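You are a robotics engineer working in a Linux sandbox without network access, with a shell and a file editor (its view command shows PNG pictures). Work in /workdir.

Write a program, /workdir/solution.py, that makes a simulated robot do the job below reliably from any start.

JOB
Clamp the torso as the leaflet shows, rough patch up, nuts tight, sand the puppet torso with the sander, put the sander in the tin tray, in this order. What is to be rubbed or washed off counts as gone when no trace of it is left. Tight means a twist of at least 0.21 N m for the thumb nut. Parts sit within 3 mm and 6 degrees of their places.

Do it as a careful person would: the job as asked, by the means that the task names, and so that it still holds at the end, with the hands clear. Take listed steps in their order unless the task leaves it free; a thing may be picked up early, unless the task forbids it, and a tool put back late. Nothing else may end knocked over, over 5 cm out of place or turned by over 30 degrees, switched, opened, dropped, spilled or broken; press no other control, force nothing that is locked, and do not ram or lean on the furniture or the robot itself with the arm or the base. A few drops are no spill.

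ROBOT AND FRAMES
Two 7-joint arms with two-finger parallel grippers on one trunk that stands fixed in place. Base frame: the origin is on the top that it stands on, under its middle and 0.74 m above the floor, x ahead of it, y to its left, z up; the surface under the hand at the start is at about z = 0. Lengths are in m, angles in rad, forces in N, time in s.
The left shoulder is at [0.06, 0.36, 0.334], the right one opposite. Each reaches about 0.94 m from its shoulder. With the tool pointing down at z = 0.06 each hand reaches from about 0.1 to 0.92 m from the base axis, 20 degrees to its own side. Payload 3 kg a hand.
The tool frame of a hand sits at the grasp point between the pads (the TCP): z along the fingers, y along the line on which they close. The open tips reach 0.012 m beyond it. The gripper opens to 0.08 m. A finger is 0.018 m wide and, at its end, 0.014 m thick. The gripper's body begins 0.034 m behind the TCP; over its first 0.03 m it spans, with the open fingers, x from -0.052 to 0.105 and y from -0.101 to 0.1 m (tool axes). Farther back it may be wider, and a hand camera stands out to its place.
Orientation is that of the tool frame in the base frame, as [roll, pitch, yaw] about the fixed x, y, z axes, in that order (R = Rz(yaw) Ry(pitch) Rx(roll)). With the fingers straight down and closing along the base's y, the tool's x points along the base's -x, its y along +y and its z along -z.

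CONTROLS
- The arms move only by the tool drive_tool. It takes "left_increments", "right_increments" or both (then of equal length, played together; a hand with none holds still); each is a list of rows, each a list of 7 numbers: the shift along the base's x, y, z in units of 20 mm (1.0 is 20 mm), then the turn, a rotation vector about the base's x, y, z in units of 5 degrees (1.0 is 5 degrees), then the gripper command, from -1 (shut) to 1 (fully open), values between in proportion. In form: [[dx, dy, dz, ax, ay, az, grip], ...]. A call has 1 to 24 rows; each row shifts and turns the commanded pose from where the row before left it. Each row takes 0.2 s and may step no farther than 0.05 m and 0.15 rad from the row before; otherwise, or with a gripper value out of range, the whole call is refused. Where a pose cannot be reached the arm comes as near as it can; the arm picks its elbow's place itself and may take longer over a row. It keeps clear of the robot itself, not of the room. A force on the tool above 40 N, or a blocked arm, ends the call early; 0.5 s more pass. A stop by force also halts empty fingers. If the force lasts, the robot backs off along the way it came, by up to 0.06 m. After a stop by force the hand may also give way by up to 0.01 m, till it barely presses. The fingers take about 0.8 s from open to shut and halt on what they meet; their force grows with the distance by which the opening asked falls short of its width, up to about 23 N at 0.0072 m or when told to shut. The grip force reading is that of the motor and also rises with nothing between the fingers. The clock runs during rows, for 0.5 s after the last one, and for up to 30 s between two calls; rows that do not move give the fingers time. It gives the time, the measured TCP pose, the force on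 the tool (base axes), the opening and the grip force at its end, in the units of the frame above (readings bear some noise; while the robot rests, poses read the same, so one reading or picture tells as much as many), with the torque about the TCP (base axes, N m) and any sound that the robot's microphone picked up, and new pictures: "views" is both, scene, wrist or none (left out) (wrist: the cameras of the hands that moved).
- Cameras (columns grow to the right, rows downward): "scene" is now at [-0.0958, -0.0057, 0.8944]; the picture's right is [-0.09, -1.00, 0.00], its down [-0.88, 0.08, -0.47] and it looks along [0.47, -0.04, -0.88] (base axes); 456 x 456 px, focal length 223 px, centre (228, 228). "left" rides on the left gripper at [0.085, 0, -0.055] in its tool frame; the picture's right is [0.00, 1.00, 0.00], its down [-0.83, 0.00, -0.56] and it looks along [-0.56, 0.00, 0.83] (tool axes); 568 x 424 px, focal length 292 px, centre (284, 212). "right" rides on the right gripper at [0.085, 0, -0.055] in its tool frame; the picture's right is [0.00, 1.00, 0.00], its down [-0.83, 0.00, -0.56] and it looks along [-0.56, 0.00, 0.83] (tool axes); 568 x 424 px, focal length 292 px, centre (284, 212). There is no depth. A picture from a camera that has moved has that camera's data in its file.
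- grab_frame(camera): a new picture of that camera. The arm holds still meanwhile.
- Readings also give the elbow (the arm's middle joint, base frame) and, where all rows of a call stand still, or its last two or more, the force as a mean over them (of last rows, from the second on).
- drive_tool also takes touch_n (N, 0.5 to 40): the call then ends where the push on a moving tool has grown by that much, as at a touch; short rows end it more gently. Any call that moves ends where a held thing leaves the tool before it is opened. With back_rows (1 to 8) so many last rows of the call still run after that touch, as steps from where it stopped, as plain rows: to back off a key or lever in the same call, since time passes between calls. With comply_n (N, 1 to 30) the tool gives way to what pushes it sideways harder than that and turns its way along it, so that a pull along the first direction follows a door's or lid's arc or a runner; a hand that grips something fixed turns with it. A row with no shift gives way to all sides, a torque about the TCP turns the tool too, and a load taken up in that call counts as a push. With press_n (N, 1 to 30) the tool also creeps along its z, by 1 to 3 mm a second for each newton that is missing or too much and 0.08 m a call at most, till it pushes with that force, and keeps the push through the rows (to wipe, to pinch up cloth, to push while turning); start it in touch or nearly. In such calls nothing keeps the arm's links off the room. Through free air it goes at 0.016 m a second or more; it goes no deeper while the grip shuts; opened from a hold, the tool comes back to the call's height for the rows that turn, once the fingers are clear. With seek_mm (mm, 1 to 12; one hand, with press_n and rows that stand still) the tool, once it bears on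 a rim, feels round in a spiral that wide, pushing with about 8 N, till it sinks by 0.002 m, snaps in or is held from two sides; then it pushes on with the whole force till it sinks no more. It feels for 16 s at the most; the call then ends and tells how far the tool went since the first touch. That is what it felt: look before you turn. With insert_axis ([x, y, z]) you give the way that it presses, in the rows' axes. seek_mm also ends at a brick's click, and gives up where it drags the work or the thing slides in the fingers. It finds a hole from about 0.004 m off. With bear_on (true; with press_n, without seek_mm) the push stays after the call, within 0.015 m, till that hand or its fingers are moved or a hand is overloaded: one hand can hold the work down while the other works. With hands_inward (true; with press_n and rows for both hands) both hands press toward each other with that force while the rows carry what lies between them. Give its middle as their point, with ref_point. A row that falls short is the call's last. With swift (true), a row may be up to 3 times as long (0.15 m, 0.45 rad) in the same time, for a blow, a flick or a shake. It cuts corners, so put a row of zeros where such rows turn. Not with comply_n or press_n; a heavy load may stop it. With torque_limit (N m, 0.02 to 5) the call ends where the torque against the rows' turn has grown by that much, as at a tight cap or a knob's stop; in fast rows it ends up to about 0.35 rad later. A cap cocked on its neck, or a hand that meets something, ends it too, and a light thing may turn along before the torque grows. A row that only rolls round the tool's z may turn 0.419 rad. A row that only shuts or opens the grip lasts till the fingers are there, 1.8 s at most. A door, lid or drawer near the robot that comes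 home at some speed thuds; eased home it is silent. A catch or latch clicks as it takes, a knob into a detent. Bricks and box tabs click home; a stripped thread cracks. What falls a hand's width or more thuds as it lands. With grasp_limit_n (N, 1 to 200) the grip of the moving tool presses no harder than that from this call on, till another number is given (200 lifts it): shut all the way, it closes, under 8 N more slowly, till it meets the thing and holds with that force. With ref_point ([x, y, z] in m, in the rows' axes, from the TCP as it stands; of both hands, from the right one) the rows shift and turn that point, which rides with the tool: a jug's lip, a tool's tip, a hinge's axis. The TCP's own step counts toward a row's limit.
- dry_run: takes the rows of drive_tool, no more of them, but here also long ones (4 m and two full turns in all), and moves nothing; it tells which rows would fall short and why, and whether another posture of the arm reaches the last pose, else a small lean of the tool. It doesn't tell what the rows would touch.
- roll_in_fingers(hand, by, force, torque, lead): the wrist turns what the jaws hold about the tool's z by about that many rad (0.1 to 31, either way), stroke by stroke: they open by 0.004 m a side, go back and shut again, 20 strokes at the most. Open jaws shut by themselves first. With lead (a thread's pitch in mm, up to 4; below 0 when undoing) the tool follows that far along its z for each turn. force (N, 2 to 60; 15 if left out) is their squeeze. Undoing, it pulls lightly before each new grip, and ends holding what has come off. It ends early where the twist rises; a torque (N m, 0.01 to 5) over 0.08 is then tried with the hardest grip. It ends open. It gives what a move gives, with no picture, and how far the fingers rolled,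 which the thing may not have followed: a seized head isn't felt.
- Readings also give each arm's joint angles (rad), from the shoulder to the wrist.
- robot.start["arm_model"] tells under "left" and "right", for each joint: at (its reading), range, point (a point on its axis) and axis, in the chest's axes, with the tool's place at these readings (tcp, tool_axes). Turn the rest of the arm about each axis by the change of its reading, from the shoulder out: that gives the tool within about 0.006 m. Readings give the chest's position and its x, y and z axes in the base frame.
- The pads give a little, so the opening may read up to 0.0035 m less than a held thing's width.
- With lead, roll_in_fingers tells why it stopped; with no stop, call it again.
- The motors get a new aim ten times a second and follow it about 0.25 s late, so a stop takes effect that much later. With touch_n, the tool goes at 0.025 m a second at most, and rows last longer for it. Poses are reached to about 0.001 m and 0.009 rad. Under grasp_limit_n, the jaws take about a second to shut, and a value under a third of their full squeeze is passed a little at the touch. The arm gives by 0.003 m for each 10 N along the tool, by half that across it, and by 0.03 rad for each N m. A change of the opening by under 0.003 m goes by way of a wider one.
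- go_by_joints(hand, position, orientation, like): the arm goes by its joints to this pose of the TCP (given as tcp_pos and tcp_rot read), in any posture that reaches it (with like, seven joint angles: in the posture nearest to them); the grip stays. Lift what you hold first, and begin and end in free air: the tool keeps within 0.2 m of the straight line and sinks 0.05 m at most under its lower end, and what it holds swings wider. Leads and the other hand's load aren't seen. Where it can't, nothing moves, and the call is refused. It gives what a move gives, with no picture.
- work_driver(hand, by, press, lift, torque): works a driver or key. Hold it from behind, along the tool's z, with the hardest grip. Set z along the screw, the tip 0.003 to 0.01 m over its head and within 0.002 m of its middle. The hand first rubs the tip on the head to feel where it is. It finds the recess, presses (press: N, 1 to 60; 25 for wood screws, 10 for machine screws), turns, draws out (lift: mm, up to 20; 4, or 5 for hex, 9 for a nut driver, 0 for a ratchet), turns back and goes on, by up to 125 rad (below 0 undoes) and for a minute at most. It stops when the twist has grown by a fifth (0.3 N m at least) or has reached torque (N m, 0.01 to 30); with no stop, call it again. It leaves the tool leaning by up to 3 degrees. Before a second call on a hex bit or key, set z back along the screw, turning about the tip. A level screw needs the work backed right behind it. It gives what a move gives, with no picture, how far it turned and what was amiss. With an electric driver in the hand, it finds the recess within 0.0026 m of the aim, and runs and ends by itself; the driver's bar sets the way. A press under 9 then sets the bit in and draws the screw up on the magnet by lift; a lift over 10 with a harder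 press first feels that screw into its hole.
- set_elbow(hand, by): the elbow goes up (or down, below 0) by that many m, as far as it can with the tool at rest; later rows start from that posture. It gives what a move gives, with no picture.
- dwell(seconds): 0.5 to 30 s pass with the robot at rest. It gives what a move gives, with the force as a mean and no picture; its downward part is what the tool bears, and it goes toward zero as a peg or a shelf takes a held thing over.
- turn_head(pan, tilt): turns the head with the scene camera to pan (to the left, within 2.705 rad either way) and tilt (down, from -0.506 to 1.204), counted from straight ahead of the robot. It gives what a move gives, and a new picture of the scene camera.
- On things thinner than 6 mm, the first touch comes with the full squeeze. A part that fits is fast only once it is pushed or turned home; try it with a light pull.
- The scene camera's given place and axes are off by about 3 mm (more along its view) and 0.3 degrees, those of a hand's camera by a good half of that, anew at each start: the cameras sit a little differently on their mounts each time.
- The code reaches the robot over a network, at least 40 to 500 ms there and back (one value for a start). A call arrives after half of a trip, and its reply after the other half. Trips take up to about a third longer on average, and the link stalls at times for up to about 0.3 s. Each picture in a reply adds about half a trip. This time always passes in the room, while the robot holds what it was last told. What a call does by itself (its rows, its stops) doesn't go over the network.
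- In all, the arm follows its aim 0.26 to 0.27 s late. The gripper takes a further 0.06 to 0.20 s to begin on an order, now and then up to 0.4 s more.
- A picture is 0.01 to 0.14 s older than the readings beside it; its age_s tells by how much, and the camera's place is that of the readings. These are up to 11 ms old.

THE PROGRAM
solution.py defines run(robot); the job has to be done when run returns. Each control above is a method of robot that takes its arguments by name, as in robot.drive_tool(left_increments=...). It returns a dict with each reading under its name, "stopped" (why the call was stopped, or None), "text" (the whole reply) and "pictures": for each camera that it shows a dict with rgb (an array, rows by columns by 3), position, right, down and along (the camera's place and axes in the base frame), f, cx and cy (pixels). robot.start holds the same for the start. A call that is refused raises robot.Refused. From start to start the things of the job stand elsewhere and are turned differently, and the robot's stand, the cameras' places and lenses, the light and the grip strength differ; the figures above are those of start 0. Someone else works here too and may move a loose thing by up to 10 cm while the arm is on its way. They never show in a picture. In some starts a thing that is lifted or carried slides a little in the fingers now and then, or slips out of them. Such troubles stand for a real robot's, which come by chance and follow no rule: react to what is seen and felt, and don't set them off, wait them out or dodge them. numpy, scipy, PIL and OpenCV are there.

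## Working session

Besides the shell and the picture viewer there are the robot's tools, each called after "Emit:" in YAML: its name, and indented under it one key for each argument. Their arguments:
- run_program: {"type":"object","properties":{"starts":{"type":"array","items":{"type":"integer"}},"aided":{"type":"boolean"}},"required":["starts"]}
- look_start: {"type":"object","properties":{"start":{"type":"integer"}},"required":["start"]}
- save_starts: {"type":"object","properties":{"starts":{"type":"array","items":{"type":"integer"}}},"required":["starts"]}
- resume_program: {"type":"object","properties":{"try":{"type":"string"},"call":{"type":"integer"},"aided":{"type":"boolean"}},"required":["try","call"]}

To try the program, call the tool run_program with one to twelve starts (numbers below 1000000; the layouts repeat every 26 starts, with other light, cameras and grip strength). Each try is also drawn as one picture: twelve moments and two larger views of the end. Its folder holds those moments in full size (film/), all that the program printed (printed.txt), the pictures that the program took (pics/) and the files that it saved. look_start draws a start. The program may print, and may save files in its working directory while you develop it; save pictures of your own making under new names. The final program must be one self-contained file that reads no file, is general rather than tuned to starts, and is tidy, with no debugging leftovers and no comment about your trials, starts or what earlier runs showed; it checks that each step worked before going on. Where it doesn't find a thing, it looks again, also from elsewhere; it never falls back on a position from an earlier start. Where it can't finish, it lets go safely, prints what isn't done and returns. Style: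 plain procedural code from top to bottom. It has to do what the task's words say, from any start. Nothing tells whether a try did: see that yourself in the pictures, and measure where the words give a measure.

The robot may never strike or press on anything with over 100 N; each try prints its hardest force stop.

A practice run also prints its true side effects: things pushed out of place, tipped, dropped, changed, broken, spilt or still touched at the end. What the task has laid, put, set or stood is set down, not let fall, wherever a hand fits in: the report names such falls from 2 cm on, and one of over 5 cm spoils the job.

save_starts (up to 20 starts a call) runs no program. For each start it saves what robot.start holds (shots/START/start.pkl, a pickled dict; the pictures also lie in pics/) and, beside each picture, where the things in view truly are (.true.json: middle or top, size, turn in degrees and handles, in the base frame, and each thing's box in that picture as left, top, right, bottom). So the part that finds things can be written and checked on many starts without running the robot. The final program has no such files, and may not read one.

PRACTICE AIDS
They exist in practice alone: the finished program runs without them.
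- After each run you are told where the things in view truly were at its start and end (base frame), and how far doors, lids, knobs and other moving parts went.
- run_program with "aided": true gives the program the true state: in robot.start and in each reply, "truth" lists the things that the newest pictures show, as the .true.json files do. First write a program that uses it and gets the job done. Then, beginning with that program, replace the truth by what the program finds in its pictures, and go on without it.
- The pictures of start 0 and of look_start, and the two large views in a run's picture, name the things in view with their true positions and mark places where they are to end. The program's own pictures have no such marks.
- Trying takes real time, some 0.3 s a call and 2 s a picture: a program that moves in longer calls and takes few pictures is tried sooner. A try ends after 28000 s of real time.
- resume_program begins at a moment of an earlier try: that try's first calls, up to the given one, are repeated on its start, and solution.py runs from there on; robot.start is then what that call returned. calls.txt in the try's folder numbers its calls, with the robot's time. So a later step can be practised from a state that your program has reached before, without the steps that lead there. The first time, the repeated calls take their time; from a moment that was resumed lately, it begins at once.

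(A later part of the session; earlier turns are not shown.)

```bash
cd /workdir; cat dev/p45_see.py dev/p50_grasp.py
```

```text
# ---------------------------------------------------------------- finding things in pictures

# Colours against that of the bench, as logarithms of red over green and of green over blue, and their spreads.
TINTS = dict(bench=(0, 0, 0.07, 0.1), jig=(0.035, -0.06, 0.045, 0.05), cradle=(0.18, 0.12, 0.065, 0.11), sander=(0.115, 0.135, 0.06, 0.08),
             bar=(-0.65, -0.02, 0.33, 0.3), nut=(-0.14, -0.27, 0.13, 0.15), tray=(-0.14, -0.26, 0.1, 0.12),
             torso=(-0.025, 0.015, 0.06, 0.07), rest=(-0.025, 0.015, 0.06, 0.07), paper=(0.29, -0.21, 0.12, 0.12))
FLAT = (0.01, 0.01, 0, 0, 0, 0.1)
TILTED = (0.01, 0.01, 0.006, 0.1, 0.1, 0.1)
SEEN, CLEARLY_SEEN = 0.6, 0.75
TURNED_OVER = pose(turn=(np.pi, 0, 0))


def colour_logs(view):
    return np.log(cv2.GaussianBlur(view['rgb'].astype(np.float32), (0, 0), 0.7) + 4)


def bench_tint(view):
    """The commonest colour on the bench in a wide view, which gives away the camera's colour cast."""
    tints = -np.diff(colour_logs(view))[::6, ::6]
    points = point_at_height(view, 6 * np.argwhere(np.ones(tints.shape[:2]))[:, ::-1], 0)
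    on_bench = on_open_bench(view, points) if 'tool' in view else np.linalg.norm(points - (0.22, -0.05, 0), axis=1) < 0.25
    tints = tints.reshape(-1, 2)[on_bench if on_bench.any() else ...]
    return tints[np.exp(-(cdist(tints, tints) / 0.04) ** 2).sum(1).argmax()]


def likeness(view, kind):
    """For each pixel, from 0 to 1, how much it has the colour of that kind of thing."""
    def nearness(tint, red, green, red_spread, green_spread):
        return np.exp(-(((tint - [red, green]) / [red_spread, green_spread]) ** 2).sum(-1) ** 2).astype(np.float32)

    logs = colour_logs(view)
    tint, bench = -np.diff(logs), state['bench tint'][view['camera']]
    for _ in range(3):
        bench = np.average(tint[::4, ::4], (0, 1), np.dstack([nearness(tint[::4, ::4], *bench, 0.08, 0.1) + 1e-9] * 2))
    like = nearness(tint - bench, *TINTS[kind])
    if kind in ('nut', 'torso', 'rest'):
        wood = nearness(tint - bench, *TINTS['bench']) + 1e-3
        span = int(0.25 * view['f'] / camera_pose(view)[2, 3]) | 1
        brighter = logs[..., 1] - cv2.blur(wood * logs[..., 1], (span, span)) / cv2.blur(wood, (span, span))
        like *= np.clip(0.8 - 4 * brighter if kind == 'nut' else 0.1 + 3.5 * brighter, 0, 1)
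    return like


def top_view(view, image, frame, xs, ys):
    """The image laid out on the bench, on a grid in the frame's axes: rows along x, columns along y."""
    grid = np.stack([*np.meshgrid(xs, ys, indexing='ij'), np.zeros((len(xs), len(ys)))], -1)
    return cv2.remap(image, project(view, apply(frame, grid)).astype(np.float32), None, cv2.INTER_LINEAR)


def find_bench(view):
    """The bench's edges as (point, inward normal): the far one, then the right, the near and the left one."""
    grid = np.arange(-1.3, 1.3, 0.005)
    wood = ndimage.binary_opening(top_view(view, likeness(view, 'bench'), np.eye(4), grid, grid) > 0.3, iterations=2)
    labels = ndimage.label(wood)[0]
    bench = labels == np.bincount(labels[wood], minlength=2).argmax()
    if not 8000 < bench.sum() < 60000:
        return None
    rim = grid[np.argwhere(bench & ~ndimage.binary_erosion(bench))]
    best, edges = 0, None
    for angle in np.arange(-0.5, np.pi / 2 - 0.5, 0.004):
        normals = -np.array([(np.cos(a), np.sin(a), 0) for a in angle - np.arange(4) * np.pi / 2])
        depths = normals[:, :2] @ rim.T
        levels = depths.min(1, keepdims=True) + np.arange(0, 0.05, 0.002)
        votes = np.exp(-((depths[:, None] - levels[..., None]) / 0.005) ** 2).sum(2)
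        if votes.max(1).sum() > best:
            best, edges = votes.max(1).sum(), list(zip(levels[range(4), votes.argmax(1), None] * normals, normals))
    return edges


def find_leaflet(view):
    """The leaflet stands against the far wall; its pose is that of the middle of its lower edge."""
    point, normal = state['edges'][0]
    frame = flat_pose(*point, np.arctan2(normal[0], -normal[1]))
    xs, ys = np.arange(-1, 1, 0.005), np.arange(-0.35, 0, 0.005)
    wood = top_view(view, likeness(view, 'bench'), frame, xs, ys)
    along = ndimage.uniform_filter1d(wood, 84, 0)
    score = np.roll(along, 3, 1) - np.roll(along, -3, 1) + np.roll(np.roll(wood, 47, 0) + np.roll(wood, -47, 0), -3, 1) / 4
    i, j = np.unravel_index(score[:, 3:-3].argmax(), score[:, 3:-3].shape)
    T, share = fit(SHAPES['leaflet'], frame @ pose((xs[i], ys[j + 3], 0)), [view], (0.03, 0.03, 0, 0, 0, 0.1))
    return T if share > 0.35 else None


def others_than(name):
    """Shapes and poses of all the other known things."""
    poses = {**state['things'], **{key: tool_pose(hand) @ in_hand for hand, (key, in_hand) in state['held'].items()}}
    return [(shape_of(key), T) for key, T in poses.items() if key != name]


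def room_around(points, names):
    """How far each row of points stays from the named things."""
    room = np.full(len(points), 1.0)
    for name in names:
        local = apply(inverse(state['things'][name]), points)
        for low, high in shape_of(name)['boxes']:
            room = np.minimum(room, np.maximum(low - local, local - high).max(2).min(1))
    return room


def on_open_bench(view, points):
    """Which points lie over the bench, hidden neither by the leaflet nor by the robot."""
    eye = camera_pose(view)[:3, 3]
    good = in_sight(view, points, [(SHAPES['leaflet'], state['leaflet'])])
    for point, normal in state['edges']:
        good &= (points - point) @ normal > 0.01
    balls = [MAST_BALLS]
    for hand in HANDS:
        centres, radii = arm_balls(hand, view['postures'][hand])
        balls.append(np.c_[centres[0], 0.8 * radii][:6 if hand == view['camera'] else None])
    balls = np.vstack(balls)
    balls = balls[np.linalg.norm(balls[:, :3] - eye, axis=1) > 0.15]
    rays = (points - eye)[:, None]
    nearest = np.clip((rays * (balls[:, :3] - eye)).sum(2) / (rays ** 2).sum(2), 0, 1)
    return good & (np.linalg.norm(eye + nearest[..., None] * rays - balls[:, :3], axis=2) > balls[:, 3]).all(1)


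def surface_points(shape, count=120):
    """Points just within the shape's surface, and points on a level ring round it."""
    random = state['random']
    corners = shape['vertices'][shape['faces']]
    areas = np.linalg.norm(np.cross(corners[:, 1] - corners[:, 0], corners[:, 2] - corners[:, 0]), axis=1)
    faces = random.choice(len(areas), count, p=areas / areas.sum())
    inside = (corners[faces] * random.dirichlet(np.ones(3), count)[..., None]).sum(1) - 0.001 * shape['normals'][faces]
    angle = np.linspace(0, 2 * np.pi, 400, endpoint=False)
    ways = np.stack([np.cos(angle), np.sin(angle), 0 * angle], 1)
    rim = shape['vertices'][(ways @ shape['vertices'].T).argmax(1)] * [1, 1, 0] + 0.008 * ways + inside.mean(0) * UP
    run = np.r_[0, np.cumsum(np.linalg.norm(np.diff(rim, axis=0), axis=1))]
    return inside, np.stack([np.interp(np.linspace(0, run[-1], count // 2), run, values) for values in rim.T], 1)


def colour_score(view, like, points, poses):
    """How fully the colour fills the thing at each pose, less how much it reaches beyond it."""
    inside, around = (sample(like, project(view, apply(poses, group))).mean(1) for group in points)
    return inside - around


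def likely_poses(name, view, like, points):
    """A few distinct poses, lying on the bench, that suit the colours in the view."""
    random = state['random']
    height = 0.005 if name == 'torso' else 0.0
    pixels = np.argwhere(ndimage.grey_erosion(like, 3) > 0.35)[:, ::-1]
    if not len(pixels):
        return []
    spots = point_at_height(view, random.choice(pixels, 6000), height + points[0][:, 2].mean())
    beneath = ('jig', 'tray', 'rest') if name in state['disturbed'] else {'torso': ['rest'], 'rest': ['torso']}.get(name, ())
    solid_things = state['things'].keys() - {name, *beneath}
    spots = spots[on_open_bench(view, spots) & (room_around(spots[:, None] * [1, 1, 0] + 0.004 * UP, solid_things) > 0.002)]
    places = np.c_[spots[:, :2], random.uniform(-np.pi, np.pi, len(spots))]
    size = np.linalg.norm(points[1], axis=1).max()
    for spread, kept in ((0.008, 24), (0.005, 12), (0.003, 8), (0.0015, 6), (0, 5)):
        if not len(places):
            return []
        poses = np.tile(pose((0, 0, height)), (len(places), 1, 1))
        poses[:, :2, 3], poses[:, :3, :3] = places[:, :2], Rotation.from_rotvec(places[:, 2:] * UP).as_matrix()
        score, best = colour_score(view, like, points, poses), []
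        while len(best) < kept and score.max() > 0.1:
            best.append(score.argmax())
            score[np.linalg.norm(poses[:, :2, [0, 3]] - poses[best[-1], :2][:, [0, 3]], axis=1) @ [size, 1] < 0.4 * size] = 0
        places = (places[best] + random.normal(0, 1, (80, len(best), 3)) * [spread, spread, spread / size]).reshape(-1, 3)
    return poses[best]


def chest_points(torso, step=0.5):
    x, y = np.meshgrid(np.arange(0, 50, step), np.arange(-29, 29, step), indexing='ij')
    half = np.interp(x, *np.array(TORSO_STATIONS).T)
    z = 0.6 * half * np.maximum(0, 1 - np.abs(y / half) ** 3) ** (1 / 3)
    return apply(torso, np.stack([x, y, z], -1) / 1000)


def rough_area(view, torso):
    """The area of the dark specks on the torso's chest, in square millimetres."""
    chest = cv2.GaussianBlur(sample(view['tones'], project(view, chest_points(torso))).mean(2), (0, 0), 1.5)
    dips = np.minimum(ndimage.grey_closing(chest, (17, 1)), ndimage.grey_closing(chest, (1, 17))) - chest
    return np.count_nonzero(dips[10:-10, 10:-10] > 0.03) / 4


def sole_redness(view, sander):
    """How red the view is where it should show the sander's paper."""
    points = apply(sander, [(x, y, 0.0007) for x in np.linspace(-0.0205, 0.0205, 9) for y in np.linspace(-0.034, 0.034, 15)])
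    points = points[in_sight(view, points, [(SHAPES['sander'], sander)])]
    return (sample(view['tones'], project(view, points)) @ [1, -2, 1]).mean() if len(points) else -0.1


def is_other_way_round(name, view, T):
    """The sander and the torso keep their outlines when turned over, but the paper and the patch give it away."""
    if name == 'sander':
        return sole_redness(view, T) < sole_redness(view, T @ pose((0, 0, 0.0315)) @ TURNED_OVER)
    if name != 'torso' or abs(T[2, 2]) < 0.7:
        return False
    face_up = T if T[2, 2] > 0 else T @ TURNED_OVER
    if in_sight(view, chest_points(face_up, 5)[2:-1, 2:-1].reshape(-1, 3)).all():
        return (rough_area(view, face_up) > 40) != (T[2, 2] > 0)
    return name not in state['things'] or state['things'][name][2, 2] * T[2, 2] < 0


def search_lie(name, view, like, lie, freedom, hints):
    """Looks for the thing as it lies in one way. Returns how well it was seen, from 0 to 1, and its pose."""
    shape = moved(shape_of(name), lie)
    points = surface_points(shape)
    others = [(shape_of(key), tool_pose(hand) @ in_hand) for hand, (key, in_hand) in state['held'].items()]
    if name == 'rest' and 'torso' in state['things']:
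        others.append((SHAPES['torso'], state['things']['torso']))

    def rate(T):
        reach = max(3, 0.009 * view['f'] / np.linalg.norm(camera_pose(view)[:3, 3] - T[:3, 3]))
        T, share = fit(shape, T, [view], freedom, np.geomspace(reach, 1.5, 7), others)
        sunk = apply(T, shape['vertices'])[:, 2].min() < -0.005
        if name in state['disturbed'] and (sunk or is_other_way_round(name, view, T @ lie)):
            share *= 0.7
        colour = colour_score(view, like, points, T[None])[0]
        return share * min(1, colour / 0.4) * min(1, 0.15 + on_open_bench(view, apply(T, points[0])).mean()), T

    best = max(map(rate, [*likely_poses(name, view, like, points), *hints]), key=lambda result: result[0], default=(0, np.eye(4)))
    if 0.3 < best[0] < 0.9:
        nudges = [flat_pose(*nudge) for nudge in ((0.013, 0, 0, 0), (-0.013, 0, 0, 0), (0, 0.013, 0, 0), (0, -0.013, 0, 0), (0, 0, 0, np.pi))]
        best = max([best, *(rate(best[1] @ nudge) for nudge in nudges)], key=lambda result: result[0])
    return best[0], best[1] @ lie


def search(name, view, expected=None):
    """Looks for the thing anywhere in the view. Returns how well it was seen, from 0 to 1, and its pose.

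    A part that has been disturbed is looked for in all its lies, and then also aslant on top of something.
    """
    like = likeness(view, kind_of(name))
    if name not in state['disturbed']:
        upright, freedom = (lying(name), TILTED) if name == 'torso' else (np.eye(4), FLAT)
        return search_lie(name, view, like, upright, freedom, [] if expected is None else [expected @ inverse(upright)])
    if name == 'sander':
        like = np.maximum(like, likeness(view, 'paper'))
    hints = [] if expected is None else [expected @ inverse(lying(name, lie_of(name, expected)[0]))]
    for freedom in (TILTED,) if name == 'torso' else (FLAT, TILTED):
        found = [search_lie(name, view, like, lying(name, lie[0]), freedom, hints) for lie in LIES[kind_of(name)]]
        best = max(found, key=lambda result: result[0])
        if best[0] > CLEARLY_SEEN:
            break
    return best


# ---------------------------------------------------------------- grasps

# Width between the fingers (mm), and the places (mm), headings (degrees) and penalties of the holds for working with a part.
# The shallow hold near one end lets the palm pass over the studs.
WORKING_HOLDS = dict(
    cradle=(26, [((0, 36 * end, 36), 90 * end * way, 0.75 * (1 - way)) for end in (1, -1) for way in (1, -1)]),
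    bar=(26, [((0, 36 * end, 27), 90 * end * way, 0.75 * (1 - way)) for end in (1, -1) for way in (1, -1)]),
    torso=(58, [((-23, 0, 7), 0, 0), ((-23, 0, 7), 180, 1)]),
    nut=(30, [((0, 0, 14), heading, 0) for heading in range(0, 360, 60)]),
    sander=(42, [((0, 0, 21), heading, 0) for heading in (90, -90)]))
# How far (degrees) the hand may be askew and tilted sideways when it fetches a part out of a tight spot.
PLAY = dict(cradle=(42, 8), bar=(42, 10), torso=(22, 14), nut=(30, 0), sander=(30, 10))
HAND_BOXES = np.array([[(-21, -101, -100), (21, 101, -34)], [(-53, -18, -80), (-20, 18, -41)],
                       [(20, -19, -90), (106, 19, -47)], [(-55, -55, -250), (55, 55, -100)]]) / 1000
BODY_POINTS = np.array([(x, y, z) for xs, ys, z in ((range(-20, 21, 10), range(-100, 101, 10), -34),
                                                    (range(-52, -20, 11), range(-18, 19, 9), -41),
                                                    (range(69, 106, 9), range(-18, 19, 9), -47)) for x in xs for y in ys]) / 1000


def working_grasps(name, leans=(0,)):
    """The tool's poses in the part's frame, the openings to come with and the penalties."""
    width, holds = WORKING_HOLDS[kind_of(name)]
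    tools = np.array([tool_down(np.array(spot) / 1000, np.radians(heading), lean) for spot, heading, _ in holds for lean in leans])
    return tools, np.full(len(tools), width / 1000 + 0.018), np.array([hold[2] + abs(lean) for hold in holds for lean in leans], float)


def room_between(tools, width, other_tool, other_width):
    """The room between a hand at each of the tool poses and the other hand, as they come to hold the same part."""
    def boxes(width):
        fingers = [np.sort([(-0.0105, side * width / 2, low), (0.0105, side * (width / 2 + thick), high)], 0)
                   for side in (1, -1) for low, high, thick in ((-0.034, -0.01, 0.035), (-0.01, 0.012, 0.027))]
        return np.concatenate([HAND_BOXES, fingers]) - [[0, 0, 0.05], [0, 0, 0]]

    def gaps(fixed, moving, T):
        halves = np.ptp(moving, axis=1) / 2 @ np.abs(T[:, :3, :3]).transpose(0, 2, 1)
        apart = np.abs(apply(T, moving.mean(1))[:, None] - fixed.mean(1)[:, None])
        return (apart - halves[:, None] - np.ptp(fixed, axis=1)[:, None] / 2).max(3)

    own, others, T = boxes(width), boxes(other_width), inverse(other_tool) @ tools
    return np.maximum(gaps(others, own, T), gaps(own, others, inverse(T)).transpose(0, 2, 1)).min((1, 2))


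def handing_costs(name, tools, width):
    """The grasps by which the other hand could take the part over, and their costs: a row for each, a column for each tool."""
    _, headings, upright_width, first, last = LIES[kind_of(name)][0]
    spot = np.array([last[0], last[1], (first[2] + last[2]) / 2]) / 1000
    grasps = inverse(lying(name)) @ [tool_down(spot * (1, side, 1), np.radians(heading), lean)
                                     for side in (1, -1) for heading in headings for lean in (0, -0.3, 0.3)]
    room = np.array([room_between(tools, width, grasp, upright_width / 1000) for grasp in grasps])
    return grasps, np.where(room < 0.002, np.inf, 6 * np.maximum(0, 1 - room / 0.025) + 10 * grasps[:, 2, 2:3] + 10)


def fetching_grasps(name, count=2500):
    """Like working_grasps, with the hand askew and leaning in all sorts of ways. On a toppled part they leave room for the other hand."""
    turn, headings, width, first, last = lie_of(name, state['things'][name])
    (most_skew, most_tilt), random = PLAY[kind_of(name)], state['random']
    skew, lean, tilt = np.radians(random.uniform([-most_skew, -50, -most_tilt], [most_skew, 25, most_tilt], (count, 3))).T
    heading = np.radians(random.choice(headings, count)) + skew
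    spots = random.uniform(first, last, (count, 3)) * random.choice([(1, 1, 1), (1, -1, 1)], count) / 1000
    tools = inverse(lying(name, turn)) @ [pose(spots[i], (0, 0, heading[i])) @ pose(turn=(tilt[i], 0, 0)) @ tool_down((0, 0, 0), 0, lean[i])
                                          for i in range(count)]
    openings = np.minimum(0.08, (width + 20 * np.abs(np.sin(skew))) / np.cos(skew) / 1000 + 0.018)
    penalties = 3 * np.abs(skew) + 1.5 * np.abs(lean) + 7 * np.abs(tilt)
    if any(turn):
        penalties += handing_costs(name, np.array([squared_up(name, tool) for tool in tools]), width / 1000)[1].min(0)
    return tools, openings, penalties


def crowding(name, tools, openings):
    """A cost for how near the hand comes to the table and to the things on it when it takes the named one."""
    body = apply(tools, BODY_POINTS)
    fingers = np.array([(x, side * y, z, side) for x in (-0.01, 0.01) for side in (1, -1)
                        for y, z in ((0, 0.012), (0.015, 0.012), (0.022, -0.013))])
    fingers = apply(tools, fingers[:, :3] + openings[:, None, None] / 2 * fingers[:, 3:] * [0, 1, 0])
    room = np.minimum(room_around(body, state['things']), body[:, :, 2].min(1) - 0.005)
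    beside = np.minimum(room_around(fingers, [key for key in state['things'] if key != name]), fingers[:, :, 2].min(1) + 0.004)
    cost = 3 * np.maximum(0, 1 - room / 0.01) ** 2 + 3 * np.maximum(0, 1 - beside / 0.005) ** 2
    return np.where(room < 0.003, np.inf, cost)


def hand_tightness(hand, tools):
    return tightness(*ball_clearances(hand, apply(tools, HAND_BALLS[:, :3]), HAND_BALLS[:, 3]))


def approach(tool):
    return [backed(tool, SAFE_HEIGHT + 0.01), tool]


def rate_grasps(hand, name, grasps):
    """The cost of taking the part by each of the grasps; only the most promising ones are worked out."""
    tools, openings, penalties = grasps
    tools = state['things'][name] @ tools
    penalties = penalties + np.maximum(crowding(name, tools, openings), crowding(name, tools @ pose((0, 0, -0.03)), openings))
    for failed in state['failed grasps']:
        penalties += 8 * (np.linalg.norm((tools - failed)[:, :3] * [0.05, 0.05, 0.05, 1], axis=(1, 2)) < 0.025)
    guess = penalties + hand_tightness(hand, tools)
    cost = np.full(len(tools), np.inf)
    for count, jitter in ((40, 2.5), (120, 8)):
        tried = [i for i in np.argsort(guess + state['random'].uniform(0, jitter, len(tools)))[:count] if np.isfinite(guess[i])]
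        if tried and cost.min() > 6:
            cost[tried] = penalties[tried] + postures(hand, [approach(T) for T in tools[tried]])[1].min(1)
            guess[tried] = np.inf
    return cost


def carrying_route(name, goal, grasp):
    """Tool poses from a safe height down to where the part is at the goal."""
    lowest = apply(goal, shape_of(name)['vertices'])[:, 2].min()
    return [raised(goal @ grasp, max(0.03, SAFE_HEIGHT + 0.005 - lowest)), goal @ grasp]


def rate_goals(hand, name, tools, goals):
    """For each grasp, the cost of bringing the part to the easiest of the goals."""
    routes = [carrying_route(name, goal, tool) for tool in tools for goal in goals]
    return postures(hand, routes)[1].reshape(len(tools), -1).min(1)


def best_grasp(name, grasps, goal_lists=()):
    """The cheapest grasp with which one goal of each list is reached: (cost, hand, tool in the part's frame, opening)."""
    choices = []
    for hand in HANDS:
        cost = rate_grasps(hand, name, grasps)
        for goals, most in zip(goal_lists, (np.inf, 3.0)):
            fit_ones = np.isfinite(cost)
            if fit_ones.any():
                cost[fit_ones] += np.minimum(most, rate_goals(hand, name, grasps[0][fit_ones], goals))
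        choices.append((cost.min(), hand, grasps[0][cost.argmin()], grasps[1][cost.argmin()]))
    return min(choices, key=lambda choice: choice[0])


def squared_up(name, tool):
    """The tool's pose in the part's frame once the jaws have centred the part and turned it flat to their pads."""
    sides = np.vstack([working_grasps(name)[0][:, :3, 1], np.eye(3), -np.eye(3)])
    side, middle = sides[(sides @ tool[:3, 1]).argmax()], UP * shape_of(name)['vertices'][:, 2].max() / 2 * (name != 'torso')
    turn = Rotation.align_vectors([side], [tool[:3, 1]])[0].as_rotvec()
    return pose(tool[:3, 3] - side * (side @ (tool[:3, 3] - middle)), turn) @ pose(turn=turn_of(tool))
```

```bash
cd /workdir; cat dev/p60_look.py dev/p70_handle.py
```

```text
# ---------------------------------------------------------------- looking round

# Places over the bench to look down on: x and y in the leaflet's frame, and the camera's distance.
VIEWPOINTS = np.array([(0, -0.25, 0.42), (-0.33, -0.17, 0.42), (0.28, -0.2, 0.42), (0.1, -0.42, 0.32), (-0.2, -0.42, 0.32),
                       (0.14, -0.13, 0.32), (-0.14, -0.13, 0.32), (0.38, -0.02, 0.32), (0.38, -0.35, 0.32),
                       (-0.42, 0.02, 0.32), (-0.46, -0.35, 0.32)])


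def look(robot, camera):
    keep(robot.dwell(seconds=0.5))
    view = make_view(robot.grab_frame(camera=camera), camera)
    if camera not in state['bench tint']:
        state['bench tint'][camera] = bench_tint(view)
    return view


def look_down_on(robot, point, distance, hands=HANDS, facing=None, lean=0.4):
    """A view of the point from whichever hand can get above it, or None."""
    turns = np.arange(-6, 6) * np.pi / 6
    penalties = np.abs(np.sin(turns)) if facing is None else 4 * np.abs(turns)
    yaws = turns + (yaw_of(state['leaflet']) + np.pi / 2 if facing is None else facing)
    routes = [[viewing_pose(point, distance, yaw, lean)] for yaw in yaws]
    for hand in by_ease(state['held'] or hands, routes):
        if begin_route(robot, hand, routes, penalties) is not None:
            return look(robot, hand)
    return None


def survey_room(robot):
    """Finds the bench, the walls along its far and right edges, and the leaflet."""
    view = make_view(robot.start, 'scene')
    for pan, tilt in ((0, 1.1), (-0.4, 1.0), (0.4, 1.0), (0, 0.8)):
        state['bench tint']['scene'] = bench_tint(view)
        state['edges'] = find_bench(view)
        state['leaflet'] = find_leaflet(view) if state['edges'] else None
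        if state['leaflet'] is not None:
            return
        view = make_view(keep(robot.turn_head(pan=pan, tilt=tilt)), 'scene')
    raise Setback('the bench with the leaflet was not found')


def find(robot, names):
    """Looks over the bench from one place after another till the named things are found."""
    points = apply(state['leaflet'], VIEWPOINTS * [1, 1, 0])
    stops = list(zip(points, VIEWPOINTS[:, 2]))
    if len(names) == 1 and names[0] in state['last places']:
        last = state['last places'][names[0]] * [1, 1, 0]
        stops = [(last, 0.36), *sorted(stops, key=lambda stop: np.linalg.norm(stop[0] - last))]
    views, scores = [], dict.fromkeys(names, 0.0)
    for number, stop in enumerate(stops):
        views.append(look_down_on(robot, *stop))
        if len(names) > 1 and number < 2:
            continue
        for name in names:
            for view in 2 * views:
                score, T = search(name, view) if view and scores[name] < 0.9 else (0, None)
                if score > max(SEEN, scores[name]):
                    scores[name], state['things'][name] = score, T
        views = []
        if min(score for name, score in scores.items() if name != 'rest') > (CLEARLY_SEEN if number < 4 else SEEN):
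            return
    raise Setback('not found: ' + ', '.join(name for name in names if name not in state['things']))


def forget(name):
    state['last places'][name] = state['things'].pop(name)[:3, 3]
    if kind_of(name) in LIES:
        state['disturbed'].add(name)


def calibrate(robot, hand):
    """Works out from three views of the jig how the hand's camera sits on its mount."""
    jig, facing = state['things']['jig'], yaw_of(state['leaflet']) + np.pi / 2
    views = [look_down_on(robot, apply(jig, (-0.01, 0, 0.03)), 0.25, [hand], facing + turn, lean)
             for turn, lean in ((-1.0, 0.15), (0, 0.3), (1.0, 0.15))]
    views = [view for view in views if view]
    if views:
        jig, share = fit(SHAPES['jig'], jig, views, FLAT, others=others_than('jig'), camera_freedom=[0.002] * 3 + [0.004] * 3)
        if share > SEEN:
            state['things']['jig'] = jig
            state['calibrated'].add(hand)


def equivalents(name, T):
    """The poses in which the part looks the same."""
    count = SYMMETRY[kind_of(name)]
    return [T @ flat_pose(0, 0, 0, 2 * np.pi * k / count) for k in range(count)]


def is_near(A, B, distance, angle):
    return np.all(np.array(gap_between(A, B)) < (distance, angle))


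def look_again(name, view):
    """Finds the thing anew in a view from close by. Returns whether it is about where it was."""
    expected = state['things'][name]
    score, T = search(name, view, expected)
    if score < 0.5:
        forget(name)
        return False
    same_way_up = [twin for twin in equivalents(name, T) if twin[2, :3] @ T[2, :3] > 0.6]
    state['things'][name] = min(same_way_up, key=lambda T: gap_between(T, expected)[1])
    return is_near(state['things'][name], expected, 0.012, 0.2)


def measure_nut(hand, view):
    """Finds how far the held nut has slid along its axis; sideways the grasp tells more than the picture does."""
    name, in_hand = state['held'][hand]
    expected, small = view['tool'] @ in_hand, shrunk(view, 2)
    starts = [expected @ flat_pose(0, 0, z, yaw) for z in (0, -0.005, 0.005, -0.01, 0.01) for yaw in (0, 0.35, -0.35)]
    fits = [fit(SHAPES['nut'], start, [small], (0.001, 0.001, 0.004, 0, 0, 0.3), (6, 4, 3, 2, 1.5)) for start in starts]
    T, share = max(fits, key=lambda result: result[1])
    slid = (inverse(expected) @ T)[2, 3]
    if share > SEEN and abs(slid) > 0.0015:
        state['held'][hand] = name, in_hand @ pose((0, 0, slid))
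    return share > 0.4


def measure_load(hand, view):
    """Finds how the held part sits in the fingers, where it may have slid and swung. Returns whether it was seen."""
    name, in_hand = state['held'][hand]
    if kind_of(name) == 'nut':
        return measure_nut(hand, view)
    shape, freedom, small = shape_of(name), (0.004, 0.004, 0.004, 0.1, 0.1, 0.1), shrunk(view, 4)
    expected, fits = view['tool'] @ in_hand, []

    def merit(result):
        return result[1] - np.dot(gap_between(result[0], expected), (2, 0.2))

    for shifts, turns, enough in (([0], [0], 0.92), ((-0.01, -0.005, 0, 0.005, 0.01), (-0.3, -0.1, 0.1, 0.3), 0.84),
                                  ((-0.015, 0, 0.015), (-0.9, -0.7, -0.5, 0, 0.5, 0.7, 0.9), SEEN)):
        slides = [pose((x, 0, z), (0, turn, 0)) for x in shifts for z in {0, shifts[-1] / 2} for turn in turns]
        fits += [fit(shape, view['tool'] @ slid @ in_hand, [small], freedom, (8, 6, 4, 3, 2, 1.5)) for slid in slides]
        fits.sort(key=merit, reverse=True)
        if merit(fits[0]) > enough and (len(fits) > 1 or is_near(fits[0][0], expected, 0.002, 0.04)):
            finer = [(*fit(shape, T, [view], freedom, (6, 4, 3, 2, 1.5)), share) for T, share in fits[:10]]
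            state['held'][hand] = name, inverse(view['tool']) @ max(finer, key=lambda result: merit(result) + result[2])[0]
            return True
    return False


# ---------------------------------------------------------------- taking things and putting them down

OPEN_BENCH = (0.45, 0)
STAND_OFF = pose((0, 0, -0.13))


def load_pose(hand):
    return tool_pose(hand) @ state['held'][hand][1]


def rise(robot, hand, height, way=raised):
    """Lifts the tool to that height, straight up or backed along its axis."""
    aim = state['aim'][hand]
    if aim[2, 3] < height and slide(robot, hand, way(aim, height - aim[2, 3])):
        keep(robot.dwell(seconds=1.0))
        raise Setback(f'the {hand} hand was stopped on its way up')


def pick_up(robot, hand, name, grasp, opening):
    """Grips the part and lifts it. Returns False if it turns out to lie elsewhere."""
    target = state['things'][name] @ grasp
    if begin_route(robot, hand, [approach(target)]) is None:
        raise Setback(f'the {hand} arm found no way to the {name}')
    set_grip(robot, hand, opening)
    far = look(robot, hand)
    if not look_again(name, far):
        return False
    T = state['things'][name]
    freedom = FLAT if np.allclose(T[2], (0, 0, 1, 0)) else TILTED
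    go(robot, hand, backed(T @ grasp, 0.045))
    near = look(robot, hand)
    now, share = fit(shape_of(name), T, [near], freedom)
    if share < SEEN or not is_near(now, T, 0.005, 0.12):
        forget(name)
    if name not in state['things'] or name in state['disturbed'] and not look_again(name, near):
        rise(robot, hand, target[2, 3] + SAFE_HEIGHT, backed)
        return False
    T = state['things'][name] = fit(shape_of(name), now, [far, near], freedom, (3, 2, 1.5))[0]
    if slide(robot, hand, T @ grasp, 0.005, touch_n=6) and not is_near(tool_pose(hand), T @ grasp, 0.003, 0.1):
        state['failed grasps'].append(T @ grasp)
        raise Setback(f'the hand met something on its way down to the {name}')
    go(robot, hand, T @ grasp)
    set_grip(robot, hand, 0)
    if abs(finger_gap(hand) - lie_of(name, T)[2] / 1000) > 0.012:
        state['failed grasps'].append(T @ grasp)
        raise Setback(f'the fingers did not close on the {name}')
    state['held'][hand] = name, inverse(squared_up(name, inverse(state['things'].pop(name)) @ tool_pose(hand)))
    rise(robot, hand, tool_pose(hand)[2, 3] + SAFE_HEIGHT + 0.005, backed)
    measure_load(hand, look(robot, hand))
    return True


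def drag_out(robot, name):
    """Draws a part that no hand can grip towards the open bench with the shut fingertips."""
    T, random = state['things'][name], state['random']
    points = apply(T, surface_points(shape_of(name), 400)[0])
    shifts = np.array([0.045 * np.array([np.cos(angle), np.sin(angle), 0]) for angle in np.arange(16) * np.pi / 8])
    moved = points + shifts[:, None]
    room = np.minimum(*ball_clearances('left', moved, 0)) + 5 * np.minimum(0.01, room_around(moved, state['things'].keys() - {name, 'rest'}))
    shift = shifts[np.argmax(room - 0.4 * np.linalg.norm(T[:2, 3] + shifts[:, :2] - OPEN_BENCH, axis=1))]
    spots = random.choice(points[points[:, 2] > points[:, 2].max() - 0.003], 1500)
    tools = np.array([tool_down(spot, random.uniform(-np.pi, np.pi), random.uniform(-0.5, 0.4)) @ pose((0, 0, -0.012)) for spot in spots])
    cost = crowding(name, tools, np.zeros(len(tools))) + hand_tightness('left', tools) + 50 * np.linalg.norm(spots - T[:3, 3], axis=1)
    best = np.argsort(cost + random.uniform(0, 3, len(cost)))[:80]
    routes = [[*approach(tool), pose(shift) @ tool] for tool in tools[best]]
    forget(name)
    for hand in by_ease(HANDS, routes):
        number = begin_route(robot, hand, routes, cost[best])
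        if number is not None:
            set_grip(robot, hand, 0)
            go(robot, hand, backed(routes[number][1], 0.02))
            if slide(robot, hand, backed(routes[number][1], -0.008), 0.003, touch_n=2):
                drive(robot, hand, [STILL] * 2 + [(shift / 12, np.zeros(3))] * 12, press_n=4)
            rise(robot, hand, SAFE_HEIGHT + 0.03, backed)
            return
    raise Setback(f'no hand gets at the {name} where it lies')


def meeting_poses(giver, held_by, taken_by, count=80):
    """Poses in the air at which one hand can offer a part to the other, and what they cost the other."""
    random = state['random']
    poses = np.tile(np.eye(4), (20000, 1, 1))
    poses[:, :3, :3] = Rotation.from_quat(random.normal(size=(len(poses), 4))).as_matrix()
    poses[:, :3, 3] = random.uniform((0.3, -0.12, 0.2), (0.58, 0.12, 0.36), (len(poses), 3))
    giving, taking = poses @ held_by, poses @ taken_by
    across = unit(giving[:, :3, 2] - taking[:, :3, 2])[:, 1] * (-1 if giver == 'left' else 1)
    lowest = np.minimum(*(apply(tools, HAND_CORNERS)[:, :, 2].min(1) for tools in (giving, taking)))
    poses = poses[(across > 0.75) & (np.maximum(giving[:, 2, 2], taking[:, 2, 2]) < 0.15) & (lowest > SAFE_HEIGHT)]
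    cost = hand_tightness(giver, poses @ held_by) + hand_tightness(other(giver), poses @ taken_by) + 5 * poses[:, 2, 3]
    best = np.argsort(cost + random.uniform(0, 1, len(cost)))[:count]
    routes = [[T @ taken_by @ STAND_OFF, T @ taken_by] for T in poses[best]]
    return poses[best], postures(other(giver), routes)[1].min(1) + 5 * poses[best, 2, 3]


def hand_over(robot, giver):
    """Passes a part that was picked up toppled to the other hand, which takes it by its upper side. Returns that hand."""
    taker, (name, in_hand) = other(giver), state['held'][giver]
    grasps, cost = handing_costs(name, inverse(in_hand)[None], finger_gap(giver))
    grasp, width = grasps[cost.argmin()], LIES[kind_of(name)][0][2] / 1000
    if not np.isfinite(cost.min()):
        raise Setback(f'there is no room for the other hand on the {name}')
    poses, costs = meeting_poses(giver, inverse(in_hand), grasp)
    if begin_route(robot, giver, [[T @ inverse(in_hand), T @ inverse(in_hand) @ STAND_OFF] for T in poses], costs) is None:
        raise Setback(f'the {giver} arm found no way to offer the {name}')
    if not measure_load(giver, look(robot, giver)):
        raise Setback(f'the {name} is not seen in the fingers as it should be')
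    target = load_pose(giver) @ grasp
    q, cost = postures(taker, [[target @ STAND_OFF, target]])
    if not any(travel(robot, taker, target @ STAND_OFF, q[0, i]) for i in np.argsort(cost[0])[:6] if np.isfinite(cost[0, i])):
        raise Setback(f'the {taker} arm found no way to the {name}')
    set_grip(robot, taker, width + 0.018)
    leaving = taker
    try:
        if slide(robot, taker, target, 0.01, touch_n=5) or not go(robot, taker, target):
            raise Setback(f'the {taker} hand does not get round the {name}')
        set_grip(robot, taker, 0)
        if abs(finger_gap(taker) - width) > 0.012:
            raise Setback(f'the fingers did not close on the {name}')
        state['held'] = {taker: (name, inverse(squared_up(name, inverse(load_pose(giver)) @ tool_pose(taker))))}
        state['working'], leaving = taker, giver
    finally:
        set_grip(robot, leaving, finger_gap(leaving) + 0.014)
        slide(robot, leaving, state['aim'][leaving] @ STAND_OFF)
    return taker


def take(robot, name, grasps, *goal_lists):
    """Takes the part so that it can be brought to its goals, fetching it out of a tight spot first. Returns the hand."""
    fetched = 0
    for _ in range(10):
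        if name not in state['things']:
            find(robot, [name])
        toppled = any(lie_of(name, state['things'][name])[0])
        choice = working = (np.inf, None, None, None) if toppled else best_grasp(name, grasps, goal_lists)
        if working[0] > 4 + 3 * fetched:
            fetching = best_grasp(name, fetching_grasps(name))
            choice = fetching if fetching[0] + 2 + 3 * fetched < working[0] else working
        cost, hand, grasp, opening = choice
        if not np.isfinite(cost):
            drag_out(robot, name)
            continue
        for needed in (other(hand), hand) if toppled else (hand,):
            if needed not in state['calibrated']:
                calibrate(robot, needed)
        if pick_up(robot, hand, name, grasp, opening):
            if choice is working:
                return hand
            set_aside(robot, hand_over(robot, hand) if toppled else hand, grasps, goal_lists)
            fetched += 1
    raise Setback(f'the {name} could not be taken')


def carry(robot, hand, goals, penalties=0.0):
    """Brings the held part over the easiest of the goals. Returns that goal."""
    name, in_hand = state['held'][hand]
    number = begin_route(robot, hand, [carrying_route(name, goal, inverse(in_hand)) for goal in goals], penalties)
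    if number is None:
        raise Setback(f'the {hand} arm found no way to bring the {name}')
    return goals[number]


def bring_to(robot, hand, T):
    """Puts the held part at the pose, through free air close by."""
    if not go(robot, hand, T @ inverse(state['held'][hand][1])):
        keep(robot.dwell(seconds=1.0))
        raise Setback(f'the {hand} hand could not get into place')


def lower(robot, hand, drop, force=4):
    """Lowers the tool gently till it has sunk by drop or bears on something. Returns how far it sank."""
    start = state['aim'][hand]
    slide(robot, hand, raised(start, -drop), 0.003, touch_n=force)
    return start[2, 3] - tool_pose(hand)[2, 3]


def let_go(robot, hand, goal):
    """Leaves the part at the goal: opens the fingers a little and lifts the hand clear."""
    state['things'][state['held'].pop(hand)[0]] = goal
    set_grip(robot, hand, finger_gap(hand) + 0.014)
    rise(robot, hand, max(tool_pose(hand)[2, 3] + 0.06, SAFE_HEIGHT + 0.025))


def set_down(robot, hand, goal):
    """Sets the part, which hangs over the goal, down on it."""
    bring_to(robot, hand, raised(goal, 0.025))
    if lower(robot, hand, 0.035, 3) < 0.015:
        raise Setback('the place to set it down is not free')
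    let_go(robot, hand, goal)


def free_places(hand, count=2500):
    """Poses on the open bench for the held part, the way up that the hold allows and with room for the hand, the better ones first."""
    name, in_hand = state['held'][hand]
    shape, random = shape_of(name), state['random']
    places = random.uniform([0.18, -0.5, -np.pi], [0.68, 0.5, np.pi], (count, 3))
    lie = min((lying(name, lie[0]) for lie in LIES[kind_of(name)]), key=lambda lie: (lie @ inverse(in_hand))[2, 2] - 0.3 * lie[2, 2])
    poses = np.array([flat_pose(x, y, 0, yaw) for x, y, yaw in places]) @ lie
    points = apply(poses, surface_points(shape)[0])
    room = np.minimum(room_around(points * [1, 1, 0], state['things']), np.minimum(*ball_clearances(hand, points, 0.015)))
    for point, normal in state['edges']:
        room = np.minimum(room, ((points - point) @ normal).min(1) - 0.03)
    poses, room = poses[room > 0.012], room[room > 0.012]
    tools = poses @ inverse(in_hand)
    cost = (crowding(name, tools, np.full(len(tools), finger_gap(hand) + 0.014)) + hand_tightness(hand, tools)
            - 40 * np.minimum(room, 0.05) + 4 * np.linalg.norm(poses[:, :2, 3] - OPEN_BENCH, axis=1) + random.uniform(0, 1.5, len(room)))
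    return poses[np.argsort(cost)[:min(80, np.isfinite(cost).sum())]]


def set_aside(robot, hand, grasps=None, goal_lists=()):
    """Sets the held part down on a free place from which it can well be taken again."""
    name, in_hand = state['held'][hand]
    places = free_places(hand)
    if not len(places):
        let_go_on_the_spot(robot)
        forget(name)
        raise Setback(f'there is no free place for the {name}')
    cost = postures(hand, [carrying_route(name, place, inverse(in_hand)) for place in places])[1].min(1) + np.arange(len(places)) / 40
    best = np.argsort(cost)[:8]
    for i in best:
        state['things'][name] = places[i]
        cost[i] += min(20, best_grasp(name, grasps or working_grasps(name), goal_lists[:1])[0])
        del state['things'][name]
    place = carry(robot, hand, places[best], cost[best])
    measure_load(hand, look(robot, hand))
    set_down(robot, hand, place)


def clear_hands(robot):
    """Brings the working hand up and sets down what it holds."""
    hand = state['working']
    state['aim'][hand] = tool_pose(hand)
    if hand not in state['held'] and state['opening'][hand] == 0:
        set_grip(robot, hand, finger_gap(hand) + 0.014)
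    rise(robot, hand, SAFE_HEIGHT + 0.03, raised if hand in state['held'] else backed)
    if hand in state['held']:
        set_aside(robot, hand)


def let_go_on_the_spot(robot):
    """Lowers what is still held till it bears on something, and leaves it there."""
    for hand in list(state['held']):
        lower(robot, hand, tool_pose(hand)[2, 3], 3)
        let_go(robot, hand, load_pose(hand))
```

```bash
cd /workdir; cat dev/p80_job.py; cat summ.sh
```

```text
# ---------------------------------------------------------------- the steps of the job

# Where the parts belong in the jig's frame.
PLACES = {'cradle': (-0.045, 0, 0.018), 'torso': (0.0042, 0, 0.052), 'bar': (-0.045, 0, 0.0525),
          'first nut': (-0.045, -0.042, 0.0785), 'second nut': (-0.045, 0.042, 0.0785)}
STUD_TOP = 0.092
STROKE = 2.7
TIGHT, MOST_TWIST = 0.25, 0.7
CHEST = (0.025, 0, 0.0234)
MOST_BUMPS = 4


def place_of(name):
    return state['things']['jig'] @ pose(PLACES[name])


def refit_jig(view):
    jig, share = fit(SHAPES['jig'], state['things']['jig'], [view], FLAT, (4, 3, 2, 1.5), others_than('jig'))
    if share > SEEN:
        state['things']['jig'] = jig


def look_at_jig(robot):
    view = look_down_on(robot, apply(state['things']['jig'], (-0.01, 0, 0.05)), 0.25, state['calibrated'] or HANDS)
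    if view is None:
        raise Setback('no hand gets a view of the jig')
    return view


def line_up(robot, hand, on_jig, height):
    """Holds the part exactly that high over a pose in the jig's frame, judging part and jig from the same picture."""
    for number in range(7):
        view = look(robot, hand)
        if not measure_load(hand, view):
            raise Setback('the part is not seen in the fingers as it should be')
        refit_jig(view)
        wanted = raised(state['things']['jig'] @ on_jig, height)
        if is_near(load_pose(hand), wanted, 0.0004 + 0.00015 * number, 0.005 + 0.002 * number):
            return
        if is_near(load_pose(hand), wanted, 0.004, 0.1):
            bring_to(robot, hand, raised(wanted, 0.01))
        bring_to(robot, hand, wanted)
    raise Setback('the part could not be lined up with the jig')


def is_in_place(name, view):
    """Whether the view shows the part at its place on the jig."""
    refit_jig(view)
    is_nut = kind_of(name) == 'nut'
    freedom = (0.001, 0.001, 0.005, 0, 0, 0.3) if is_nut else (0.003, 0.003, 0.003, 0.05, 0.05, 0.05)
    starts = [state['things'][name] @ flat_pose(0, 0, 0, yaw) for yaw in ((0, 0.35, -0.35) if is_nut else (0,))]
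    T, share = max((fit(shape_of(name), start, [view], freedom, others=others_than(name)) for start in starts), key=lambda result: result[1])
    if share < 0.5 or is_other_way_round(name, view, T):
        forget(name)
        return False
    state['things'][name] = T
    return any(is_near(T, goal, 0.003, 0.6 if is_nut else 0.1) for goal in equivalents(name, place_of(name)))


def is_on_jig(robot, name):
    """Whether the part is at its place already; looks there only if that is about where it was last."""
    last = state['things'][name][:3, 3] if name in state['things'] else state['last places'].get(name)
    if last is None or np.linalg.norm((last - place_of(name)[:3, 3])[:2]) > 0.045:
        return False
    state['things'].setdefault(name, place_of(name))
    return is_in_place(name, look_at_jig(robot))


def put_on_jig(robot, name):
    """Lays the torso in the cradle, or slides the cradle or the bar down the studs."""
    if is_on_jig(robot, name):
        return
    hand = take(robot, name, working_grasps(name), equivalents(name, place_of(name)))
    on_jig = inverse(state['things']['jig']) @ carry(robot, hand, equivalents(name, place_of(name)))
    height = 0.025 if name == 'torso' else STUD_TOP + 0.003 - PLACES[name][2]
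    for _ in range(4):
        line_up(robot, hand, on_jig, height)
        start = tool_pose(hand)[2, 3]
        seat = start - height if name == 'torso' else max(start - height, STUD_TOP - 0.034 + 0.0015)
        end = seat - (0 if name == 'cradle' else 0.003)
        while tool_pose(hand)[2, 3] > seat + 0.0015 and lower(robot, hand, tool_pose(hand)[2, 3] - end) > 0.001:
            pass
        if tool_pose(hand)[2, 3] < seat + 0.007:
            let_go(robot, hand, state['things']['jig'] @ on_jig)
            if not is_in_place(name, look(robot, hand)):
                raise Setback(f'the {name} is not seen at its place')
            return
        rise(robot, hand, start + 0.003)
    raise Setback(f'the {name} does not go down to its place')


def nut_goals(name):
    return [raised(place_of(name), 0.01) @ flat_pose(0, 0, 0, yaw) for yaw in np.arange(12) * np.pi / 6]


def start_nut(robot, name):
    """Feels the nut onto its stud and starts it on the thread."""
    hand = take(robot, name, working_grasps(name), nut_goals(name))
    on_jig = inverse(state['things']['jig']) @ carry(robot, hand, nut_goals(name))
    for _ in range(3):
        line_up(robot, hand, on_jig, STUD_TOP + 0.003 - on_jig[2, 3])
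        drive(robot, hand, [STILL] * 4, press_n=5, seek_mm=3)
        if load_pose(hand)[2, 3] < STUD_TOP - 0.0035:
            drive(robot, hand, [(np.zeros(3), -0.15 * UP)] * 8, press_n=3, torque_limit=0.15)
            let_go(robot, hand, load_pose(hand))
            return
        rise(robot, hand, tool_pose(hand)[2, 3] + 0.008)
    raise Setback(f'the {name} does not go onto its stud')


def stroke_routes(name):
    """The ways for a hand to come down round the nut on its stud and to turn it by one stroke."""
    tools = [tool_down(apply(place_of(name), (0, 0, 0.0165)), yaw) for yaw in np.arange(12) * np.pi / 6]
    return [[raised(T, 0.05), *(T @ pose(turn=(0, 0, angle)) for angle in np.linspace(0, STROKE, 4))] for T in tools]


def roll(robot, hand, angle, **options):
    """Turns the upright tool on the spot, clockwise as seen from above. Returns whether the twist stopped it."""
    count = int(abs(angle) / 0.3) + 1
    stopped = drive(robot, hand, [(np.zeros(3), -angle / count * UP)] * count, **options)
    if stopped and 'torque' not in stopped:
        raise Setback(f'the {hand} hand met something while it turned')
    return bool(stopped)


def tighten(robot, name, tight_strokes):
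    """Turns the nut stroke by stroke till two strokes in a row have met more twist than the job asks for.

    Two last strokes then draw it up till the fingers slip on it.
    """
    hand = by_ease(state['calibrated'] or HANDS, stroke_routes(name))[0]
    number = begin_route(robot, hand, stroke_routes(name))
    if number is None:
        raise Setback(f'the {hand} arm found no way to the {name}')
    set_grip(robot, hand, 0.048)
    refit_jig(look(robot, hand))
    start = stroke_routes(name)[number][1]
    go(robot, hand, raised(start, 0.025))
    if lower(robot, hand, 0.025) < 0.02:
        raise Setback(f'the fingers do not go round the {name}')
    go(robot, hand, start)
    for _ in range(30):
        set_grip(robot, hand, 0)
        if abs(finger_gap(hand) - 0.031) > 0.007:
            forget(name)
            del state['last places'][name]
            raise Setback(f'the {name} is not on its stud')
        stopped = roll(robot, hand, STROKE, torque_limit=TIGHT if tight_strokes < 2 else MOST_TWIST)
        tight_strokes = tight_strokes + 1 if stopped or tight_strokes >= 2 else 0
        set_grip(robot, hand, 0.048)
        if tight_strokes == 4:
            rise(robot, hand, SAFE_HEIGHT + 0.025)
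            state['things'][name] = place_of(name)
            if not is_in_place(name, look(robot, hand)):
                raise Setback(f'the {name} is not seen at its place')
            return
        roll(robot, hand, -turn_of(inverse(start) @ tool_pose(hand))[2])
    raise Setback(f'the {name} does not get tight')


def screw_on(robot, name, tight_strokes=0):
    if name not in state['things']:
        is_on_jig(robot, name)
    if name not in state['things'] or np.linalg.norm((state['things'][name] - place_of(name))[:2, 3]) > 0.005:
        start_nut(robot, name)
        tight_strokes = 0
    tighten(robot, name, tight_strokes)


def centre_torso(robot):
    """The torso has some play along its axis. Checks that it has not crept, or nudges it back with the shut fingertips."""
    for _ in range(4):
        view = look_at_jig(robot)
        refit_jig(view)
        hand, place = view['camera'], place_of('torso')
        T, share = fit(SHAPES['torso'], place, [view], (0.003, 0.001, 0.001, 0.02, 0.02, 0.02), others=others_than('torso'))
        if share < 0.5:
            raise Setback('the torso is not seen in the clamp')
        state['things']['torso'], crept = T, (inverse(place) @ T)[0, 3]
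        if abs(crept) < 0.002:
            return
        routes = [[place @ tool_down((np.sign(crept) * x, 0, z), yaw) for x, z in ((0.102, 0.09), (0.102, 0.016), (0.091, 0.016))]
                  for yaw in (np.pi / 2, -np.pi / 2)]
        number = begin_route(robot, hand, routes)
        if number is not None:
            set_grip(robot, hand, 0)
            if lower(robot, hand, 0.074) > 0.07:
                go(robot, hand, routes[number][2])
                go(robot, hand, routes[number][1])
            rise(robot, hand, SAFE_HEIGHT + 0.03)
    raise Setback('the torso does not sit at its place')


def sanding_goals():
    return [place_of('torso') @ flat_pose(*CHEST, yaw) for yaw in (np.pi / 2, -np.pi / 2)]


def tray_goals():
    return [state['things']['tray'] @ flat_pose(0, 0, 0.004, yaw) for yaw in np.arange(12) * np.pi / 6]


def sand(robot):
    """Strokes the chest lengthwise with light pressure till the patch is gone, and then some more."""
    hand = take(robot, 'sander', working_grasps('sander'), sanding_goals(), tray_goals())
    goal = carry(robot, hand, sanding_goals())
    measure_load(hand, look(robot, hand))
    stroke, clean_looks = 0.0075 * place_of('torso')[:3, 0], 0
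    for _ in range(12):
        bring_to(robot, hand, raised(goal, 0.008))
        if not 0.002 < lower(robot, hand, 0.015, 2) < 0.014:
            raise Setback('the sander does not meet the chest where it should')
        drive(robot, hand, [STILL] * 2, press_n=3)
        drive(robot, hand, [(way * stroke, np.zeros(3)) for way in (1, 1, -1, -1, -1, -1, 1, 1) * 3], press_n=3)
        rise(robot, hand, tool_pose(hand)[2, 3] + 0.09)
        go(robot, hand, state['aim'][hand] @ pose((-0.03, 0, 0)))
        view = look(robot, hand)
        measure_load(hand, view)
        clean_looks = 0 if rough_area(view, state['things']['torso']) > 2.5 else clean_looks + 1
        if clean_looks == 3:
            return
    raise Setback('the rough patch still shows')


def put_sander_away(robot):
    if 'tray' not in state['things']:
        find(robot, ['tray'])
    grasps = working_grasps('sander', leans=(0, -0.3, -0.6, 0.3))
    for hand, (name, in_hand) in list(state['held'].items()):
        if rate_goals(hand, name, [inverse(in_hand)], tray_goals())[0] > 8:
            set_aside(robot, hand, grasps, [tray_goals()])
    hand = next(iter(state['held'])) if state['held'] else take(robot, 'sander', grasps, tray_goals())
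    for _ in range(4):
        goal = carry(robot, hand, tray_goals())
        view = look(robot, hand)
        measure_load(hand, view)
        if look_again('tray', view):
            break
        if 'tray' not in state['things']:
            find(robot, ['tray'])
    else:
        raise Setback('the tray is not found under the sander')
    set_down(robot, hand, min(tray_goals(), key=lambda T: gap_between(T, goal)[1]))
    if not look_again('sander', look(robot, hand)):
        raise Setback('the sander is not seen in the tray')


def find_everything(robot):
    survey_room(robot)
    choose_resting_postures()
    find(robot, ['jig', 'cradle', 'bar', 'sander', 'tray', 'torso', 'rest', 'first nut', 'second nut'])


def park_both(robot):
    for hand in HANDS:
        park(robot, hand)


STEPS = [('find the things', find_everything),
         ('put the cradle on the studs', put_on_jig, 'cradle'),
         ('lay the torso in the cradle', put_on_jig, 'torso'),
         ('put the bar over the torso', put_on_jig, 'bar'),
         ('screw the first nut on', screw_on, 'first nut'),
         ('screw the second nut on', screw_on, 'second nut'),
         ('retighten the first nut', screw_on, 'first nut', 2),
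         ('check the torso in the clamp', centre_torso),
         ('sand the rough patch', sand),
         ('put the sander in the tray', put_sander_away),
         ('check the torso again', centre_torso),
         ('take the hands clear', park_both)]


def carry_out(robot, title, step, *arguments, attempts=10):
    """Does one step, trying again after a setback. Returns whether it is done."""
    for attempt in range(attempts):
        try:
            if attempt:
                clear_hands(robot)
            step(robot, *arguments)
            return True
        except (Setback, robot.Refused) as setback:
            print(f'Setback in "{title}": {setback}')
            if state['bumps'] >= MOST_BUMPS:
                break
    return False


def run(robot):
    state.update({'arm_model': robot.start['arm_model'], 'reading': robot.start, 'edges': None, 'leaflet': None,
                  'things': {}, 'held': {}, 'last places': {}, 'disturbed': set(), 'failed grasps': [], 'calibrated': set(),
                  'working': 'left', 'opening': dict.fromkeys(HANDS, 0.08), 'resting': dict.fromkeys(HANDS, FOLDED),
                  'refused postures': {hand: [] for hand in HANDS}, 'bumps': 0, 'bench tint': {},
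                  'camera_error': dict.fromkeys((*HANDS, 'scene'), np.eye(4)), 'random': np.random.default_rng(0)})
    state['aim'] = {hand: tool_pose(hand) for hand in HANDS}
    for number, step in enumerate(STEPS):
        if not carry_out(robot, *step):
            if not carry_out(robot, 'set down what is held', clear_hands):
                carry_out(robot, 'let go', let_go_on_the_spot, attempts=1)
            print('Not done: ' + '; '.join(title for title, *_ in STEPS[number:]))
            return
    print('The torso is clamped and sanded, and the sander is in the tray.')
#!/bin/bash
# summ.sh NNN : setbacks and key lines of a batch
for d in runs/$1_start*; do echo "== $d $(tail -1 $d/calls.txt | cut -d' ' -f1-3) refused $(grep -c REFUSED $d/log.txt) grip $(grep -o 'grip [0-9.]*' $d/log.txt | head -1)"; grep "PRINT\|thud\|crack\|passed its limit" $d/log.txt | grep -v "clamped and sanded" | cut -c1-${2:-170} | head -${3:-12}; done
```

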